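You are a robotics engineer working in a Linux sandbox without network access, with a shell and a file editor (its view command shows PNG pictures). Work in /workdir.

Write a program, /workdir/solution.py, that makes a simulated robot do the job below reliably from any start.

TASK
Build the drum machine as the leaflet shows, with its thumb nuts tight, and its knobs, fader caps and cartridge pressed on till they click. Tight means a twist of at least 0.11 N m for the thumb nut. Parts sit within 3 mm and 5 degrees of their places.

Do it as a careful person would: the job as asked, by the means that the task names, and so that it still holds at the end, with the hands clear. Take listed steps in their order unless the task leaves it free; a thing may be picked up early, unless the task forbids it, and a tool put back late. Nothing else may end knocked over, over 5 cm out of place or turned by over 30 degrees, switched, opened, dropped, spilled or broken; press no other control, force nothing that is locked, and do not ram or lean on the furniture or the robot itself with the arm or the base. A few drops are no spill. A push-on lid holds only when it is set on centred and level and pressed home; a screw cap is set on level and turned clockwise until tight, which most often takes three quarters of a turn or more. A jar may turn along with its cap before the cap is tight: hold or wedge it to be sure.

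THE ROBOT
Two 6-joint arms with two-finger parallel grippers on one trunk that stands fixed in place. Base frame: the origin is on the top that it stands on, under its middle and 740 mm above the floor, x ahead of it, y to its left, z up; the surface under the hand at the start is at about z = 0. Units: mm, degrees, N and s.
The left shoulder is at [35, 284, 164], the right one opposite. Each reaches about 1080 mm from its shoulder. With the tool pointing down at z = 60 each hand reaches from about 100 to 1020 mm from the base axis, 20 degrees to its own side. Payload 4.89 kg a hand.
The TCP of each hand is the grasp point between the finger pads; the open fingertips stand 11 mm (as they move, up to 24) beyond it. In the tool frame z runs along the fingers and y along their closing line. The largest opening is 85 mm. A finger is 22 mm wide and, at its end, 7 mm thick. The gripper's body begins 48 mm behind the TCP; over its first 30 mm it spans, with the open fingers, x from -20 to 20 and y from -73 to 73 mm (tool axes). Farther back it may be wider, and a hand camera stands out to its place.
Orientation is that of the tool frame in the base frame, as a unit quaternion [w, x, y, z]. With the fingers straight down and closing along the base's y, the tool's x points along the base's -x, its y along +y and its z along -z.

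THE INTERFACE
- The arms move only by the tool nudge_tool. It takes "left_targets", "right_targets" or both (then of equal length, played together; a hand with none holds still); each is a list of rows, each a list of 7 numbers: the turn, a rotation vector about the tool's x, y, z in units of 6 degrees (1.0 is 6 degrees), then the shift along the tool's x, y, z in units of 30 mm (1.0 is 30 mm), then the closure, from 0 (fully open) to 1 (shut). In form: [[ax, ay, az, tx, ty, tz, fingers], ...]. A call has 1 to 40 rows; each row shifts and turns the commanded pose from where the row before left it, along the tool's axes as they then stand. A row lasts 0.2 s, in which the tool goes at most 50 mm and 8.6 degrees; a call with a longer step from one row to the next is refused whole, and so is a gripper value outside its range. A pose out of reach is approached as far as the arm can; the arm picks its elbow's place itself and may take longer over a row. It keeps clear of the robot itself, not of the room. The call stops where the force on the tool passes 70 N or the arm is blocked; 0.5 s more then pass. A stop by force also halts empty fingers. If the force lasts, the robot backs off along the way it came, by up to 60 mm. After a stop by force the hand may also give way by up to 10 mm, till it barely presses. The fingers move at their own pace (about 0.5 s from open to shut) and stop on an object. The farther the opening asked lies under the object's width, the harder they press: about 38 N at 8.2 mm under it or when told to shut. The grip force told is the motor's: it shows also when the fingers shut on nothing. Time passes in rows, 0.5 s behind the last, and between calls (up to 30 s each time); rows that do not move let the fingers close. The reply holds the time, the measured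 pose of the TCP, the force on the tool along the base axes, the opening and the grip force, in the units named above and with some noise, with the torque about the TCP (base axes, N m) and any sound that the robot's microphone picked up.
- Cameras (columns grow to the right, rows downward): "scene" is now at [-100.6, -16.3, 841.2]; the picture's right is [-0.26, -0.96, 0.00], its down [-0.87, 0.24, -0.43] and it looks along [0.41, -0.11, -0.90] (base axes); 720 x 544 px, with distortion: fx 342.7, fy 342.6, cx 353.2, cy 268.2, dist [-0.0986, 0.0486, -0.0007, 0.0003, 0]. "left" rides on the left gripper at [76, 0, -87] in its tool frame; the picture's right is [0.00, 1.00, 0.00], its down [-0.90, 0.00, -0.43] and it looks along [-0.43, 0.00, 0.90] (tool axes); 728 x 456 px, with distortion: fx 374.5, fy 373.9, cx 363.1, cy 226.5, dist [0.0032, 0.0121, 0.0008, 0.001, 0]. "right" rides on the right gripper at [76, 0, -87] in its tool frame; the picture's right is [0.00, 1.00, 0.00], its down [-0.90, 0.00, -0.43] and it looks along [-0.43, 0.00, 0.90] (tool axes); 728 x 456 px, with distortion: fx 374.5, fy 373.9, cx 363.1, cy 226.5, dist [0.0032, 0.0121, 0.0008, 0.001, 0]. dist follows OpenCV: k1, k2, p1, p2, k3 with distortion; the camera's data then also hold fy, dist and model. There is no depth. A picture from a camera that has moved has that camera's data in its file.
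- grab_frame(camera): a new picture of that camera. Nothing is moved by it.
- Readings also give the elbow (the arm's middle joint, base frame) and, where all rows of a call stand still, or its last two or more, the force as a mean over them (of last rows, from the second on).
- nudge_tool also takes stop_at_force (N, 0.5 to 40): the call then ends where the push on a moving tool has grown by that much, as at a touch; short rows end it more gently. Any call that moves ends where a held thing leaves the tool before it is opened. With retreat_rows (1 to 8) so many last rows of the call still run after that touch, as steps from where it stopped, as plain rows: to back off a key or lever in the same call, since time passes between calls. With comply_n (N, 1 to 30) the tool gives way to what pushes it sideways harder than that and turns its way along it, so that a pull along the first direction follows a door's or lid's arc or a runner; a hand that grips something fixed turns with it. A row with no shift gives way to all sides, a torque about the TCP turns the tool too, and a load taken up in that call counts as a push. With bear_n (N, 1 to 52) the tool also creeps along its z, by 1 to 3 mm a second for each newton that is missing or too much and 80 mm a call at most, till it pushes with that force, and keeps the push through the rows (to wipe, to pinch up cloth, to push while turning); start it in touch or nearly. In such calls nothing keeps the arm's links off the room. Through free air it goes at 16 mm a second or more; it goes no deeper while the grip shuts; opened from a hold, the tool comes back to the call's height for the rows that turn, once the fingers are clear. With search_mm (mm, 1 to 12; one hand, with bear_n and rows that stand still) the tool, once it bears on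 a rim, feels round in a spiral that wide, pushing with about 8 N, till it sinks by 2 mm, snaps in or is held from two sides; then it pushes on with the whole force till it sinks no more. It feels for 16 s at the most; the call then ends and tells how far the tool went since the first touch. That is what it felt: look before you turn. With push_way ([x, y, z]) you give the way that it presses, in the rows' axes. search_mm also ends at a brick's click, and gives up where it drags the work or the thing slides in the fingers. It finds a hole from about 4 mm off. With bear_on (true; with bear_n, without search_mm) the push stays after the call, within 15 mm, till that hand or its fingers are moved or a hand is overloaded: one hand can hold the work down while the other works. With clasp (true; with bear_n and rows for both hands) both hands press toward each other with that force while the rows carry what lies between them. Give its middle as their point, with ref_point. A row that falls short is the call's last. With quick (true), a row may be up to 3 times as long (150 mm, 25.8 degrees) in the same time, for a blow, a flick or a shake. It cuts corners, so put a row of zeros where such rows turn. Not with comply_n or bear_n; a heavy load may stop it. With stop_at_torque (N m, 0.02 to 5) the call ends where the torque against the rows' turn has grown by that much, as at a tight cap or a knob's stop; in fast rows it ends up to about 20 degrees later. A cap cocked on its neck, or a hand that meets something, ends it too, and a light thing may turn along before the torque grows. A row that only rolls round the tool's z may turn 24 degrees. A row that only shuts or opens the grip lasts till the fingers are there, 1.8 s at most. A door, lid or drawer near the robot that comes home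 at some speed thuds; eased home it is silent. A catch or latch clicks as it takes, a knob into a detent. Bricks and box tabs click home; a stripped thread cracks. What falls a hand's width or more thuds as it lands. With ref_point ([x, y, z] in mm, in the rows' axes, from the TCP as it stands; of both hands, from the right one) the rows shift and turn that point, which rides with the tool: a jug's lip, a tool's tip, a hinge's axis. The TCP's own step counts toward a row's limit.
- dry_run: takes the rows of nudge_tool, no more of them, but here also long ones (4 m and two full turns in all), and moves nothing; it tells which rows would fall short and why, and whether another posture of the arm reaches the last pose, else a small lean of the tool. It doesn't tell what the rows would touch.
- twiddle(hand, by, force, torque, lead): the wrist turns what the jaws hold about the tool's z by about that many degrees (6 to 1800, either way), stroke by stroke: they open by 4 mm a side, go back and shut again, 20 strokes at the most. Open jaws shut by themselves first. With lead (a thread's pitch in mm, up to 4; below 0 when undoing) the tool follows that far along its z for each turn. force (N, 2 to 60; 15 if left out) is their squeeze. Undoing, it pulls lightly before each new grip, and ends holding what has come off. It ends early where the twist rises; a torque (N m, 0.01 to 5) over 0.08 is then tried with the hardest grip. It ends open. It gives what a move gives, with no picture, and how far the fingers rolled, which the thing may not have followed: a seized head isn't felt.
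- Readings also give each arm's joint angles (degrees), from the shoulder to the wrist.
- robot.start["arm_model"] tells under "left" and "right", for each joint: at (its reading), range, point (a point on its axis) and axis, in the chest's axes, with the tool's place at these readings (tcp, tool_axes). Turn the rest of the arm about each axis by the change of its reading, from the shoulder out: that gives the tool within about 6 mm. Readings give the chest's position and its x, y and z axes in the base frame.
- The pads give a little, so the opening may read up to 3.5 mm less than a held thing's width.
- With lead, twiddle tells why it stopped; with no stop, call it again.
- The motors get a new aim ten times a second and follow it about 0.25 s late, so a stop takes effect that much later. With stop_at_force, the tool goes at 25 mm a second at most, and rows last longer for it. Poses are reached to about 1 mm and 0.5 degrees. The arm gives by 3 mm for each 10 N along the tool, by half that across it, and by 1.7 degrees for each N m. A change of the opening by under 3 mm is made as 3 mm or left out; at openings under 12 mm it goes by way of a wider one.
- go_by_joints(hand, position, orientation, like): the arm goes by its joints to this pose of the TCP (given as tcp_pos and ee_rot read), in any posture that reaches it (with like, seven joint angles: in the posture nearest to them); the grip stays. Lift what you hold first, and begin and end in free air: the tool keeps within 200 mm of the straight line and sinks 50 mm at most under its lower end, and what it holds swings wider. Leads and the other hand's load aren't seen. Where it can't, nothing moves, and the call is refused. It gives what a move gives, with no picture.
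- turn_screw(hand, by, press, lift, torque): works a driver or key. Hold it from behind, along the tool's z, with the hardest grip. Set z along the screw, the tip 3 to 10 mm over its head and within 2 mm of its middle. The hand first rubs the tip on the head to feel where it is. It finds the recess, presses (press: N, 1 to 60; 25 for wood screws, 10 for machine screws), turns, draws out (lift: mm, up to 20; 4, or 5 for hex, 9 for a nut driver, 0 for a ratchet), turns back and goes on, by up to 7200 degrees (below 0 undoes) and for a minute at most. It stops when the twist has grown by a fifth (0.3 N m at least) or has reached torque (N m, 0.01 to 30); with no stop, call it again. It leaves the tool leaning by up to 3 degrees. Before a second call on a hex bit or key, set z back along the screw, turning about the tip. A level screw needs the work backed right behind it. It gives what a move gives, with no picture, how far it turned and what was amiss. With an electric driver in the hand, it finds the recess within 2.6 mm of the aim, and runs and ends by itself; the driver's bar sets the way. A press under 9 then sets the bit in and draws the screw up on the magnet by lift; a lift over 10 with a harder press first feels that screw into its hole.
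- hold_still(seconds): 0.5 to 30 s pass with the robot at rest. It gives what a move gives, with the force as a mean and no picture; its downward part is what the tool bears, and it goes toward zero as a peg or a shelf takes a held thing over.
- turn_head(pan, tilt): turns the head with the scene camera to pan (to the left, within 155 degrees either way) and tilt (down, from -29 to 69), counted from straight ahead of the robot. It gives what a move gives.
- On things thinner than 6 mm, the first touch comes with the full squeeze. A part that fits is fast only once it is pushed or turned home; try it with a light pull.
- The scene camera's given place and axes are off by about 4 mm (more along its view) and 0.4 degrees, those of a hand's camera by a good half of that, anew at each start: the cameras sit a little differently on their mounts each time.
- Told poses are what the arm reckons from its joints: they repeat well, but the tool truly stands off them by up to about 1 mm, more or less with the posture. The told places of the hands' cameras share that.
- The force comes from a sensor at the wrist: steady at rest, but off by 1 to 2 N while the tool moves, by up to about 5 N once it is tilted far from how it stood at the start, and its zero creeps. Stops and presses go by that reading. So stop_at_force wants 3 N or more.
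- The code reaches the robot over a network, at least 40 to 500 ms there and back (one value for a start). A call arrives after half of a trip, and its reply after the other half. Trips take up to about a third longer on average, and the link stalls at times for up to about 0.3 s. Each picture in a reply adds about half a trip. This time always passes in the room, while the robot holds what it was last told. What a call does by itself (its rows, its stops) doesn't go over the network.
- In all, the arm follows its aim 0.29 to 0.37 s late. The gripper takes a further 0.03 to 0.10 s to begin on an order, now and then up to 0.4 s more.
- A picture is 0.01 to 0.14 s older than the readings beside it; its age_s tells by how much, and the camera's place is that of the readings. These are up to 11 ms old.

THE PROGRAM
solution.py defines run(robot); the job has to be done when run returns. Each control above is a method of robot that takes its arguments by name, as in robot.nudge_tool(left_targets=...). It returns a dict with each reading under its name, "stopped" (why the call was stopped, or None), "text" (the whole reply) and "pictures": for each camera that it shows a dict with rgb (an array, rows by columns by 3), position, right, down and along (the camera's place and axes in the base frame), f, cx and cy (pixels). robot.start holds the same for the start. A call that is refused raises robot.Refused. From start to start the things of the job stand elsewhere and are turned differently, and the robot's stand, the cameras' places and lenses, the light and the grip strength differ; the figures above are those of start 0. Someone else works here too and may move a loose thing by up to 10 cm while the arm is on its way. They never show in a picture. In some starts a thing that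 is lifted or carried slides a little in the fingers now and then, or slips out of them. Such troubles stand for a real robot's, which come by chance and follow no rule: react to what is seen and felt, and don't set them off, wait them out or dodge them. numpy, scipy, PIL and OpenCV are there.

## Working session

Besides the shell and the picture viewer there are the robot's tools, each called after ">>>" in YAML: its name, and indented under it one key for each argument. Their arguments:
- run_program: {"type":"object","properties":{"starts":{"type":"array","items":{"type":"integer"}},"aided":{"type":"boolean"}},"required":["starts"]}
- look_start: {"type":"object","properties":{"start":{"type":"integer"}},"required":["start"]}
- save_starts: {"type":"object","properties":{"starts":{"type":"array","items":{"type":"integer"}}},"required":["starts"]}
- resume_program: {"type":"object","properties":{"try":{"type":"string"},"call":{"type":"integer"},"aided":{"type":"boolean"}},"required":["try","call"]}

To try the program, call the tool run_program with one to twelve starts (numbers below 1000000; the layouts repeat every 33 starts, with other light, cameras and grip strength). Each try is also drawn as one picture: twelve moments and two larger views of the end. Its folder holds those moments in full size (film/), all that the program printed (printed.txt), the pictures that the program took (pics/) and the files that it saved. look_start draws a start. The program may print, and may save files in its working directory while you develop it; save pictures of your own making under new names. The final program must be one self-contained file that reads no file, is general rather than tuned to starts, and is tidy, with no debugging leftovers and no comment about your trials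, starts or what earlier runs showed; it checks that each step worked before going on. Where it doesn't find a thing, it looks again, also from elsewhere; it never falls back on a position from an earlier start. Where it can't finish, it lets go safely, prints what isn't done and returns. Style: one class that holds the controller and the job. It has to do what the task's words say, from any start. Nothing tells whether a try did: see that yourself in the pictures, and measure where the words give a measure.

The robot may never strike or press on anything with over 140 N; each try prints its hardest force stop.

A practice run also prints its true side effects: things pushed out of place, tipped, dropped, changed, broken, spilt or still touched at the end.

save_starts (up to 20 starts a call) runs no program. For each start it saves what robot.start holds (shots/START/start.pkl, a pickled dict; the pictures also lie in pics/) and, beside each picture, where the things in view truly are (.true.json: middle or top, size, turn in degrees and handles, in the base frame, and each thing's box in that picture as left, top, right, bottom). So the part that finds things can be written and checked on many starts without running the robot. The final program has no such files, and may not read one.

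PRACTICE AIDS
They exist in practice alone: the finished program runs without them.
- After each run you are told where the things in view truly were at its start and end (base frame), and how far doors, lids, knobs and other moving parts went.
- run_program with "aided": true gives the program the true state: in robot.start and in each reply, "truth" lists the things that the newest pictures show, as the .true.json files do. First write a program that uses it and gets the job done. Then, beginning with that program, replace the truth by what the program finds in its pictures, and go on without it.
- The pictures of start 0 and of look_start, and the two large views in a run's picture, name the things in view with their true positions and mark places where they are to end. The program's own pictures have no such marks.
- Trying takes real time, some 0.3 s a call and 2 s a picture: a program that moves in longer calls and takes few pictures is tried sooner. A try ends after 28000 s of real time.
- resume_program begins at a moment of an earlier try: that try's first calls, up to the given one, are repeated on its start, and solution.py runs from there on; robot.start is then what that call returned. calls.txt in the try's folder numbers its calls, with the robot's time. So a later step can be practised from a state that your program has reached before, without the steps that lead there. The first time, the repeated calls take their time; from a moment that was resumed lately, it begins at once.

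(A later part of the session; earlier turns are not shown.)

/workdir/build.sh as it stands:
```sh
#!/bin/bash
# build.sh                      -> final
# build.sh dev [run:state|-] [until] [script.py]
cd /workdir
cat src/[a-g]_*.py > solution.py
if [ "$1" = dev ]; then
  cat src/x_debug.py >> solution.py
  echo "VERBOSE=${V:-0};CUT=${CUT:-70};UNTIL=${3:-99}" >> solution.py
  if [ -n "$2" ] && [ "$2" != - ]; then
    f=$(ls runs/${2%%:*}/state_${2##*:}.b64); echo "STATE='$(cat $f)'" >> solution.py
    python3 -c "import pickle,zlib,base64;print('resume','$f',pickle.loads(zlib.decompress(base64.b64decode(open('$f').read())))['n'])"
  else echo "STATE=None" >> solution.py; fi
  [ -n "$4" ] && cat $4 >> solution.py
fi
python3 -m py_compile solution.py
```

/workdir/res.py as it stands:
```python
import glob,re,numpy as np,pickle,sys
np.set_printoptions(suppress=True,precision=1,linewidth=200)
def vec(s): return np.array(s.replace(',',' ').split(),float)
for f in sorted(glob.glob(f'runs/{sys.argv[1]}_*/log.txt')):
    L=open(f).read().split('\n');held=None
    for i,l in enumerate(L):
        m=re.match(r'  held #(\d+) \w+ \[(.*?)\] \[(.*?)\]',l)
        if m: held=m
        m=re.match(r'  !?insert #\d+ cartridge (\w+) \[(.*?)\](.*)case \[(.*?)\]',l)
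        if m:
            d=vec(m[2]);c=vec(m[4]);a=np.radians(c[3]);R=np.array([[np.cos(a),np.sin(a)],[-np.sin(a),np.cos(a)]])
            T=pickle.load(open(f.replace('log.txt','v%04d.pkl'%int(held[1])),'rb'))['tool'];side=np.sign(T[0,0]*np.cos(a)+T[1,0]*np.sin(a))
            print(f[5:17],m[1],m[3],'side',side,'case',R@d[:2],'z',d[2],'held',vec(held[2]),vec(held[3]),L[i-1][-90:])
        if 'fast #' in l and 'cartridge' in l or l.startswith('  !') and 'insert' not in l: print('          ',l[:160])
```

>>> run_program:
  starts: [172,178,179,103,154,158,152]

```text
start 172: the program ran to its end; ended at 179 s after 85 calls; force stops 0; side effects: none; picture: runs/054_start172/film.png
truly, at the start (base frame, mm): drum machine case middle [325.0, -243.0, 25.0], turned -93.0 degrees; red pad middle [470.0, 163.0, 15.0], turned -109.0 degrees; red pad middle [52.0, 132.0, 15.0], turned -137.0 degrees; yellow pad middle [201.0, 154.0, 15.0], turned 156.0 degrees; yellow pad middle [177.0, 259.0, 15.0], turned -141.0 degrees; green pad middle [77.0, -124.0, 15.0], turned 155.0 degrees; green pad middle [142.0, -117.0, 15.0], turned 38.0 degrees; blue pad middle [265.0, 91.0, 15.0], turned 15.0 degrees; blue pad middle [474.0, -110.0, 15.0], turned -8.0 degrees; top panel middle [421.0, -595.0, 18.0], turned -68.0 degrees; thumb nut middle [136.0, -219.0, 8.0], turned -54.0 degrees; thumb nut middle [321.0, 159.0, 8.0], turned 177.0 degrees; thumb nut middle [492.0, 23.0, 8.0], turned 33.0 degrees; thumb nut middle [334.0, 47.0, 8.0], turned -51.0 degrees; red knob middle [557.0, 70.0, 9.0], turned -98.0 degrees; yellow knob middle [429.0, 76.0, 9.0], turned 113.0 degrees
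truly, at the end (base frame, mm): drum machine case middle [325.0, -243.0, 25.0], turned -93.0 degrees; red pad middle [470.0, 163.0, 15.0], turned -109.0 degrees; red pad middle [52.0, 132.0, 15.0], turned -137.0 degrees; yellow pad middle [201.0, 154.0, 15.0], turned 156.0 degrees; yellow pad middle [177.0, 259.0, 15.0], turned -141.0 degrees; green pad middle [77.0, -124.0, 15.0], turned 155.0 degrees; green pad middle [142.0, -117.0, 15.0], turned 38.0 degrees; blue pad middle [265.0, 91.0, 15.0], turned 15.0 degrees; blue pad middle [474.0, -110.0, 15.0], turned -8.0 degrees; top panel middle [325.0, -243.0, 52.0], turned -93.0 degrees; thumb nut middle [136.0, -219.0, 8.0], turned -54.0 degrees; thumb nut middle [321.0, 159.0, 8.0], turned 177.0 degrees; thumb nut middle [492.0, 23.0, 8.0], turned 33.0 degrees; thumb nut middle [334.0, 47.0, 8.0], turned -51.0 degrees; red knob middle [557.0, 70.0, 9.0], turned -98.0 degrees; yellow knob middle [429.0, 76.0, 9.0], turned 113.0 degrees

start 178: the program ran to its end; ended at 265 s after 100 calls; force stops 0; side effects: none; picture: runs/054_start178/film.png
truly, at the start (base frame, mm): drum machine case middle [306.0, -269.0, 25.0], turned -92.0 degrees; red pad middle [366.0, -61.0, 15.0], turned -8.0 degrees; red pad middle [173.0, 164.0, 15.0], turned 90.0 degrees; yellow pad middle [455.0, -49.0, 15.0], turned 13.0 degrees; yellow pad middle [399.0, 111.0, 15.0], turned -101.0 degrees; green pad middle [146.0, -95.0, 15.0], turned -136.0 degrees; green pad middle [449.0, -258.0, 15.0], turned 135.0 degrees; blue pad middle [487.0, -133.0, 15.0], turned -110.0 degrees; blue pad middle [539.0, 45.0, 15.0], turned 143.0 degrees; top panel middle [110.0, -708.0, 18.0], turned -90.0 degrees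; thumb nut middle [121.0, -173.0, 8.0], turned 169.0 degrees; thumb nut middle [107.0, -34.0, 8.0], turned -130.0 degrees; thumb nut middle [156.0, -8.0, 8.0], turned 166.0 degrees; thumb nut middle [214.0, -19.0, 8.0], turned -19.0 degrees; red knob middle [603.0, -26.0, 9.0], turned 77.0 degrees; yellow knob middle [284.0, -69.0, 9.0], turned -176.0 degrees
truly, at the end (base frame, mm): drum machine case middle [306.0, -269.0, 25.0], turned -92.0 degrees; red pad middle [366.0, -61.0, 15.0], turned -8.0 degrees; red pad middle [173.0, 164.0, 15.0], turned 90.0 degrees; yellow pad middle [455.0, -49.0, 15.0], turned 13.0 degrees; yellow pad middle [399.0, 111.0, 15.0], turned -101.0 degrees; green pad middle [146.0, -95.0, 15.0], turned -136.0 degrees; green pad middle [449.0, -258.0, 15.0], turned 135.0 degrees; blue pad middle [487.0, -133.0, 15.0], turned -110.0 degrees; blue pad middle [539.0, 45.0, 15.0], turned 143.0 degrees; top panel middle [306.0, -269.0, 52.0], turned -92.0 degrees; thumb nut middle [121.0, -173.0, 8.0], turned 169.0 degrees; thumb nut middle [107.0, -34.0, 8.0], turned -130.0 degrees; thumb nut middle [156.0, -8.0, 8.0], turned 166.0 degrees; thumb nut middle [214.0, -19.0, 8.0], turned -19.0 degrees; red knob middle [603.0, -26.0, 9.0], turned 77.0 degrees; yellow knob middle [284.0, -69.0, 9.0], turned -176.0 degrees

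start 179: the program ran to its end; ended at 189 s after 87 calls; force stops 0; side effects: none; picture: runs/054_start179/film.png
truly, at the start (base frame, mm): drum machine case middle [305.0, -236.0, 25.0], turned -99.0 degrees; red pad middle [148.0, 203.0, 15.0], turned -48.0 degrees; red pad middle [132.0, 135.0, 15.0], turned 56.0 degrees; yellow pad middle [343.0, 184.0, 15.0], turned 98.0 degrees; yellow pad middle [293.0, 11.0, 15.0], turned 18.0 degrees; green pad middle [464.0, -90.0, 15.0], turned -117.0 degrees; green pad middle [53.0, -140.0, 15.0], turned 14.0 degrees; blue pad middle [198.0, 82.0, 15.0], turned -23.0 degrees; blue pad middle [559.0, 127.0, 15.0], turned 75.0 degrees; top panel middle [377.0, -619.0, 18.0], turned 162.0 degrees; thumb nut middle [462.0, -27.0, 8.0], turned 131.0 degrees; thumb nut middle [447.0, 55.0, 8.0], turned -33.0 degrees; thumb nut middle [562.0, 60.0, 8.0], turned -125.0 degrees; thumb nut middle [373.0, -23.0, 8.0], turned -143.0 degrees; red knob middle [209.0, -22.0, 9.0], turned -87.0 degrees; yellow knob middle [475.0, 154.0, 9.0], turned -21.0 degrees
truly, at the end (base frame, mm): drum machine case middle [305.0, -236.0, 25.0], turned -99.0 degrees; red pad middle [148.0, 203.0, 15.0], turned -48.0 degrees; red pad middle [132.0, 135.0, 15.0], turned 56.0 degrees; yellow pad middle [343.0, 184.0, 15.0], turned 98.0 degrees; yellow pad middle [293.0, 11.0, 15.0], turned 18.0 degrees; green pad middle [464.0, -90.0, 15.0], turned -117.0 degrees; green pad middle [53.0, -140.0, 15.0], turned 14.0 degrees; blue pad middle [198.0, 82.0, 15.0], turned -23.0 degrees; blue pad middle [559.0, 127.0, 15.0], turned 75.0 degrees; top panel middle [306.0, -237.0, 52.0], turned -99.0 degrees; thumb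 nut middle [462.0, -27.0, 8.0], turned 131.0 degrees; thumb nut middle [447.0, 55.0, 8.0], turned -33.0 degrees; thumb nut middle [562.0, 60.0, 8.0], turned -125.0 degrees; thumb nut middle [373.0, -23.0, 8.0], turned -143.0 degrees; red knob middle [209.0, -22.0, 9.0], turned -87.0 degrees; yellow knob middle [475.0, 154.0, 9.0], turned -21.0 degrees

start 103: the program ran to its end; ended at 236 s after 96 calls; force stops 0; side effects: none; picture: runs/054_start103/film.png
truly, at the start (base frame, mm): drum machine case middle [313.0, -250.0, 25.0], turned -90.0 degrees; red pad middle [76.0, -67.0, 15.0], turned 139.0 degrees; red pad middle [336.0, 153.0, 15.0], turned 153.0 degrees; yellow pad middle [355.0, 72.0, 15.0], turned -19.0 degrees; yellow pad middle [560.0, 81.0, 15.0], turned 27.0 degrees; green pad middle [135.0, 53.0, 15.0], turned 156.0 degrees; green pad middle [61.0, -178.0, 15.0], turned 78.0 degrees; blue pad middle [231.0, 27.0, 15.0], turned -128.0 degrees; blue pad middle [346.0, -30.0, 15.0], turned 75.0 degrees; top panel middle [297.0, -555.0, 18.0], turned 164.0 degrees; thumb nut middle [169.0, -237.0, 8.0], turned -98.0 degrees; thumb nut middle [105.0, 110.0, 8.0], turned -110.0 degrees; thumb nut middle [193.0, -184.0, 8.0], turned 123.0 degrees; thumb nut middle [492.0, -262.0, 8.0], turned 40.0 degrees; red knob middle [458.0, -44.0, 9.0], turned -9.0 degrees; yellow knob middle [505.0, 16.0, 9.0], turned 13.0 degrees
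truly, at the end (base frame, mm): drum machine case middle [313.0, -250.0, 25.0], turned -90.0 degrees; red pad middle [76.0, -67.0, 15.0], turned 139.0 degrees; red pad middle [336.0, 153.0, 15.0], turned 153.0 degrees; yellow pad middle [355.0, 72.0, 15.0], turned -19.0 degrees; yellow pad middle [560.0, 81.0, 15.0], turned 27.0 degrees; green pad middle [135.0, 53.0, 15.0], turned 156.0 degrees; green pad middle [61.0, -178.0, 15.0], turned 78.0 degrees; blue pad middle [231.0, 27.0, 15.0], turned -128.0 degrees; blue pad middle [346.0, -30.0, 15.0], turned 75.0 degrees; top panel middle [312.0, -250.0, 52.0], turned -90.0 degrees; thumb nut middle [169.0, -237.0, 8.0], turned -98.0 degrees; thumb nut middle [105.0, 110.0, 8.0], turned -110.0 degrees; thumb nut middle [193.0, -184.0, 8.0], turned 123.0 degrees; thumb nut middle [492.0, -262.0, 8.0], turned 40.0 degrees; red knob middle [458.0, -44.0, 9.0], turned -9.0 degrees; yellow knob middle [505.0, 16.0, 9.0], turned 13.0 degrees

start 154: the program ran to its end; ended at 208 s after 95 calls; force stops 0; side effects: none; picture: runs/054_start154/film.png
truly, at the start (base frame, mm): drum machine case middle [318.0, -215.0, 25.0], turned -90.0 degrees; red pad middle [99.0, 234.0, 15.0], turned 149.0 degrees; red pad middle [139.0, -85.0, 15.0], turned 1.0 degrees; yellow pad middle [98.0, 139.0, 15.0], turned 67.0 degrees; yellow pad middle [423.0, 58.0, 15.0], turned 80.0 degrees; green pad middle [389.0, 222.0, 15.0], turned 23.0 degrees; green pad middle [327.0, 37.0, 15.0], turned -51.0 degrees; blue pad middle [575.0, 184.0, 15.0], turned -123.0 degrees; blue pad middle [304.0, 219.0, 15.0], turned 171.0 degrees; top panel middle [337.0, -585.0, 18.0], turned -42.0 degrees; thumb nut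 middle [495.0, -56.0, 8.0], turned -143.0 degrees; thumb nut middle [86.0, -89.0, 8.0], turned 81.0 degrees; thumb nut middle [414.0, -4.0, 8.0], turned 8.0 degrees; thumb nut middle [235.0, 176.0, 8.0], turned 48.0 degrees; red knob middle [435.0, -187.0, 9.0], turned 59.0 degrees; yellow knob middle [510.0, 167.0, 9.0], turned 48.0 degrees
truly, at the end (base frame, mm): drum machine case middle [318.0, -215.0, 25.0], turned -90.0 degrees; red pad middle [99.0, 234.0, 15.0], turned 149.0 degrees; red pad middle [139.0, -85.0, 15.0], turned 1.0 degrees; yellow pad middle [98.0, 139.0, 15.0], turned 67.0 degrees; yellow pad middle [423.0, 58.0, 15.0], turned 80.0 degrees; green pad middle [389.0, 222.0, 15.0], turned 23.0 degrees; green pad middle [327.0, 37.0, 15.0], turned -51.0 degrees; blue pad middle [575.0, 184.0, 15.0], turned -123.0 degrees; blue pad middle [304.0, 219.0, 15.0], turned 171.0 degrees; top panel middle [318.0, -214.0, 52.0], turned -90.0 degrees; thumb nut middle [495.0, -56.0, 8.0], turned -143.0 degrees; thumb nut middle [86.0, -89.0, 8.0], turned 81.0 degrees; thumb nut middle [414.0, -4.0, 8.0], turned 8.0 degrees; thumb nut middle [235.0, 176.0, 8.0], turned 48.0 degrees; red knob middle [435.0, -187.0, 9.0], turned 59.0 degrees; yellow knob middle [510.0, 167.0, 9.0], turned 48.0 degrees

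start 158: the program ran to its end; ended at 207 s after 93 calls; force stops 0; side effects: none; picture: runs/054_start158/film.png
truly, at the start (base frame, mm): drum machine case middle [322.0, -200.0, 25.0], turned -91.0 degrees; red pad middle [489.0, -123.0, 15.0], turned 106.0 degrees; red pad middle [279.0, 165.0, 15.0], turned -86.0 degrees; yellow pad middle [200.0, -208.0, 15.0], turned 174.0 degrees; yellow pad middle [121.0, -207.0, 15.0], turned 171.0 degrees; green pad middle [444.0, 162.0, 15.0], turned 70.0 degrees; green pad middle [316.0, 52.0, 15.0], turned 59.0 degrees; blue pad middle [405.0, 78.0, 15.0], turned -135.0 degrees; blue pad middle [337.0, 211.0, 15.0], turned 171.0 degrees; top panel middle [290.0, -571.0, 18.0], turned 24.0 degrees; thumb nut middle [380.0, 1.0, 8.0], turned 84.0 degrees; thumb nut middle [387.0, 134.0, 8.0], turned 112.0 degrees; thumb nut middle [199.0, 112.0, 8.0], turned -168.0 degrees; thumb nut middle [137.0, -60.0, 8.0], turned -108.0 degrees; red knob middle [136.0, 0.0, 9.0], turned -48.0 degrees; yellow knob middle [570.0, 108.0, 9.0], turned -93.0 degrees
truly, at the end (base frame, mm): drum machine case middle [322.0, -200.0, 25.0], turned -91.0 degrees; red pad middle [489.0, -123.0, 15.0], turned 106.0 degrees; red pad middle [279.0, 165.0, 15.0], turned -86.0 degrees; yellow pad middle [200.0, -208.0, 15.0], turned 174.0 degrees; yellow pad middle [121.0, -207.0, 15.0], turned 171.0 degrees; green pad middle [444.0, 162.0, 15.0], turned 70.0 degrees; green pad middle [316.0, 52.0, 15.0], turned 59.0 degrees; blue pad middle [405.0, 78.0, 15.0], turned -135.0 degrees; blue pad middle [337.0, 211.0, 15.0], turned 171.0 degrees; top panel middle [322.0, -200.0, 52.0], turned -90.0 degrees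; thumb nut middle [380.0, 1.0, 8.0], turned 84.0 degrees; thumb nut middle [387.0, 134.0, 8.0], turned 112.0 degrees; thumb nut middle [199.0, 112.0, 8.0], turned -168.0 degrees; thumb nut middle [137.0, -60.0, 8.0], turned -108.0 degrees; red knob middle [136.0, 0.0, 9.0], turned -48.0 degrees; yellow knob middle [570.0, 108.0, 9.0], turned -93.0 degrees

start 152: the program ran to its end; ended at 237 s after 103 calls; force stops 0; side effects: none; picture: runs/054_start152/film.png
truly, at the start (base frame, mm): drum machine case middle [313.0, -200.0, 25.0], turned -90.0 degrees; red pad middle [349.0, 168.0, 15.0], turned -136.0 degrees; red pad middle [187.0, -91.0, 15.0], turned -11.0 degrees; yellow pad middle [235.0, 9.0, 15.0], turned -10.0 degrees; yellow pad middle [45.0, 204.0, 15.0], turned -84.0 degrees; green pad middle [605.0, 107.0, 15.0], turned 162.0 degrees; green pad middle [474.0, -219.0, 15.0], turned -138.0 degrees; blue pad middle [249.0, 124.0, 15.0], turned -52.0 degrees; blue pad middle [164.0, 64.0, 15.0], turned 39.0 degrees; top panel middle [262.0, -564.0, 18.0], turned 92.0 degrees; thumb nut middle [445.0, 92.0, 8.0], turned -57.0 degrees; thumb nut middle [520.0, 179.0, 8.0], turned 144.0 degrees; thumb nut middle [349.0, 38.0, 8.0], turned 24.0 degrees; thumb nut middle [189.0, 0.0, 8.0], turned -13.0 degrees; red knob middle [133.0, -37.0, 9.0], turned -25.0 degrees; yellow knob middle [140.0, -217.0, 9.0], turned -158.0 degrees
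truly, at the end (base frame, mm): drum machine case middle [313.0, -200.0, 25.0], turned -90.0 degrees; red pad middle [349.0, 168.0, 15.0], turned -136.0 degrees; red pad middle [187.0, -91.0, 15.0], turned -11.0 degrees; yellow pad middle [235.0, 9.0, 15.0], turned -10.0 degrees; yellow pad middle [45.0, 204.0, 15.0], turned -84.0 degrees; green pad middle [605.0, 107.0, 15.0], turned 162.0 degrees; green pad middle [474.0, -219.0, 15.0], turned -138.0 degrees; blue pad middle [249.0, 124.0, 15.0], turned -52.0 degrees; blue pad middle [164.0, 64.0, 15.0], turned 39.0 degrees; top panel middle [314.0, -200.0, 52.0], turned -90.0 degrees; thumb nut middle [445.0, 92.0, 8.0], turned -57.0 degrees; thumb nut middle [520.0, 179.0, 8.0], turned 144.0 degrees; thumb nut middle [349.0, 38.0, 8.0], turned 24.0 degrees; thumb nut middle [189.0, 0.0, 8.0], turned -13.0 degrees; red knob middle [133.0, -37.0, 9.0], turned -25.0 degrees; yellow knob middle [140.0, -217.0, 9.0], turned -158.0 degrees
```

```bash
cd /workdir && python res.py 054
```

```text
             !case #34 True [ 315.5 -247.5    4.5   -0.1    0.1  -90.1] [ 312.6 -249.5   -0.3   -0.     0.   -90.1]
             !aim off by 5
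054_start103 False    side -1.0 case [ 1.3 -0.2] z 17.8 held [-0.8  0.1  0.5] [ 0.  -0.5  0. ] ht hand): it sank and be {'he right tool went since the first touch': '[-0.6, 3.6, -5.2]'}
             !why stopped in row 6 (right hand): it sank and bears again, or is held from two sides; the commanded pose is now the measured one
             !aim off by 0
054_start103 True  snap  side -1.0 case [0.1 1.9] z -0.2 held [-0.8  0.1  0.5] [ 0.  -0.6  0. ] and be {'he right tool went since the first touch': '[1.8, -1.3, -18.1]', 'heard': 'snap'}
             !why stopped in row 6 (right hand): it sank and bears again, or is held from two sides; the commanded pose is now the measured one
             fast #94 cartridge True -0.2 snap
             !aim off by 5
054_start152 False    side 1.0 case [8.2 0.9] z 26.8 held [-0.3  0.3  1.1] [-0.1  0.2  0. ]  [2.8, 1.9, 8.4] w 10.0  {'the left tool went since the first touch': '[1.0, -2.9, -0.1]'}
             !why None
             !aim off by 0
054_start152 True  snap  side 1.0 case [-1.8  0.2] z 3.6 held [0.2 0.3 4.3] [-0.  -0.2  0. ] and bea {'the left tool went since the first touch': '[0.0, 0.5, -11.1]', 'heard': 'snap'}
             !why stopped in row 6 (left hand): it sank and bears again, or is held from two sides; the commanded pose is now the measured one
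             fast #101 cartridge True 0.1 snap
             !aim off by 5
054_start154 False    side 1.0 case [5.5 3.1] z 23.3 held [-0.5  0.   0.7] [-0.  -0.2  0. ]  F [0.0, 2.2, 8.5] w 10.0  {'he right tool went since the first touch': '[3.2, 0.0, 0.1]'}
             !why None
             !aim off by 0
054_start154 True  snap  side 1.0 case [0.7 1.1] z -0.1 held [-0.5  0.   0.5] [-0.  -0.1  0. ] and be {'he right tool went since the first touch': '[1.1, -1.8, -18.2]', 'heard': 'snap'}
             !why stopped in row 6 (right hand): it sank and bears again, or is held from two sides; the commanded pose is now the measured one
             fast #93 cartridge True 0.6 snap
             !aim off by 6
054_start158 False    side 1.0 case [5.2 3.5] z 23.2 held [-1.  -0.1  0.6] [ 0.  -0.6 -0. ] F [-2.0, 3.3, 9.1] w 10.1  {'he right tool went since the first touch': '[3.0, 0.8, 0.1]'}
             !why None
             !aim off by 0
054_start158 True  snap  side 1.0 case [1.2 0.6] z 3.9 held [-0.5 -0.   3.7] [ 0.  -0.4 -0. ] and be {'he right tool went since the first touch': '[0.5, -1.9, -18.2]', 'heard': 'snap'}
             !why stopped in row 6 (right hand): it sank and bears again, or is held from two sides; the commanded pose is now the measured one
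             fast #91 cartridge True 0.1 snap
             !aim off by 3.5
054_start172 True  snap  side -1.0 case [-0.2  1.1] z 0.7 held [-0.8  0.2  1. ] [-0.  -0.9  0. ]  and be {'he right tool went since the first touch': '[1.5, 3.5, -23.1]', 'heard': 'snap'}
             !why stopped in row 6 (right hand): it sank and bears again, or is held from two sides; the commanded pose is now the measured one
             fast #83 cartridge True 0.0 snap
             !scout #34 right [ 250. -490.    0.]
             !scout #36 right [ 300.  -708.1  -90. ]
             !aim off by 6
054_start178 False    side -1.0 case [9.  0.6] z 23.0 held [-0.6 -0.1  0.9] [ 0.  -0.4 -0. ]  [2.1, 0.7, 8.1] w 10.0  {'he right tool went since the first touch': '[0.4, -2.9, -0.1]'}
             !why None
             !aim off by 0
054_start178 True  snap  side -1.0 case [1.2 0.1] z 0.1 held [-0.7 -0.1  1. ] [ 0.  -0.5 -0. ] nd be {'he right tool went since the first touch': '[-0.1, -2.5, -18.3]', 'heard': 'snap'}
             !why stopped in row 6 (right hand): it sank and bears again, or is held from two sides; the commanded pose is now the measured one
             fast #98 cartridge True 0.4 snap
             !aim off by 6
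054_start179 True  snap  side 1.0 case [-0.  -0.6] z -0.4 held [-0.8 -0.1  0.6] [ 0.  -0.6 -0. ] and be {'he right tool went since the first touch': '[-0.4, 5.4, -23.2]', 'heard': 'snap'}
             !why stopped in row 6 (right hand): it sank and bears again, or is held from two sides; the commanded pose is now the measured one
             fast #85 cartridge True 0.8 snap
```

```bash
cd /workdir && ./build.sh && diff final_051.py solution.py; awk 'length>120' solution.py; grep -n "open(\|pickle\|imwrite\|truth\|debug" solution.py; cp solution.py final_055.py
```

```text
495c495
< SOCKET = (84.0, 50.0)
---
> SLOT, SOCKET = (84.0, 50.0), (83.0, 50.0)
521c521
<     + [frame_edges(*SOCKET, PANEL_THICKNESS, 22.1, 6.1, 1), frame_edges(0, 0, PANEL_THICKNESS, 145, 85, -1, 7, 0.35)])
---
>     + [frame_edges(*SLOT, PANEL_THICKNESS, 22.1, 6.1, 1), frame_edges(0, 0, PANEL_THICKNESS, 145, 85, -1, 7, 0.35)])
529c529
< PANEL_MARKS["black"] = HANDLES + [block(22, 6, 3, 3, *SOCKET)] + [block(2.6, 26, 3, 3, x, -32) for x, _ in LEVERS]
---
> PANEL_MARKS["black"] = HANDLES + [block(22, 6, 3, 3, *SLOT)] + [block(2.6, 26, 3, 3, x, -32) for x, _ in LEVERS]
539c539
< IN_HOLDER = np.eye(4)
---
> IN_HOLDER = shift(z=3)
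739c739
< HOLDER_BLOCK = block(40, 27, 0, 16)
---
> HOLDER_BLOCK = block(40, 27, -3, 13)
916c916
<     "cartridge": SimpleNamespace(widths={1: 10}, middle=37, past=6, foot=28, period=180, rim=24, rest=3, snaps=True),
---
>     "cartridge": SimpleNamespace(widths={1: 10}, middle=37, past=6, foot=28, period=180, rim=24, rest=6, snaps=True),
1665,1667c1665,1667
<     def insert(self, plan):
<         """Feels the held part into its fit; tells whether it went in."""
<         hand, rule, goal = plan.hand, KINDS[plan.part.kind], self.case @ plan.seat @ plan.grip
---
>     def insert(self, plan, aside):
>         """Feels the held part into its fit, starting so far aside of it; tells whether it went in."""
>         hand, rule, goal = plan.hand, KINDS[plan.part.kind], self.case @ shift(aside) @ plan.seat @ plan.grip
1679c1679,1680
<         sank = "snap" in self.sounds or "two sides" in (self.reading["stopped"] or "")
---
>         caught = "two sides" in (self.reading["stopped"] or "") and (height() < 5 or not rule.snaps)
>         sank = caught or "snap" in self.sounds
1747c1748
<         for _ in range(3):
---
>         for aside in (0, -1.5, 1.5):
1750c1751
<             went_in = over and self.insert(plan)
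---
>             went_in = over and self.insert(plan, aside)
```

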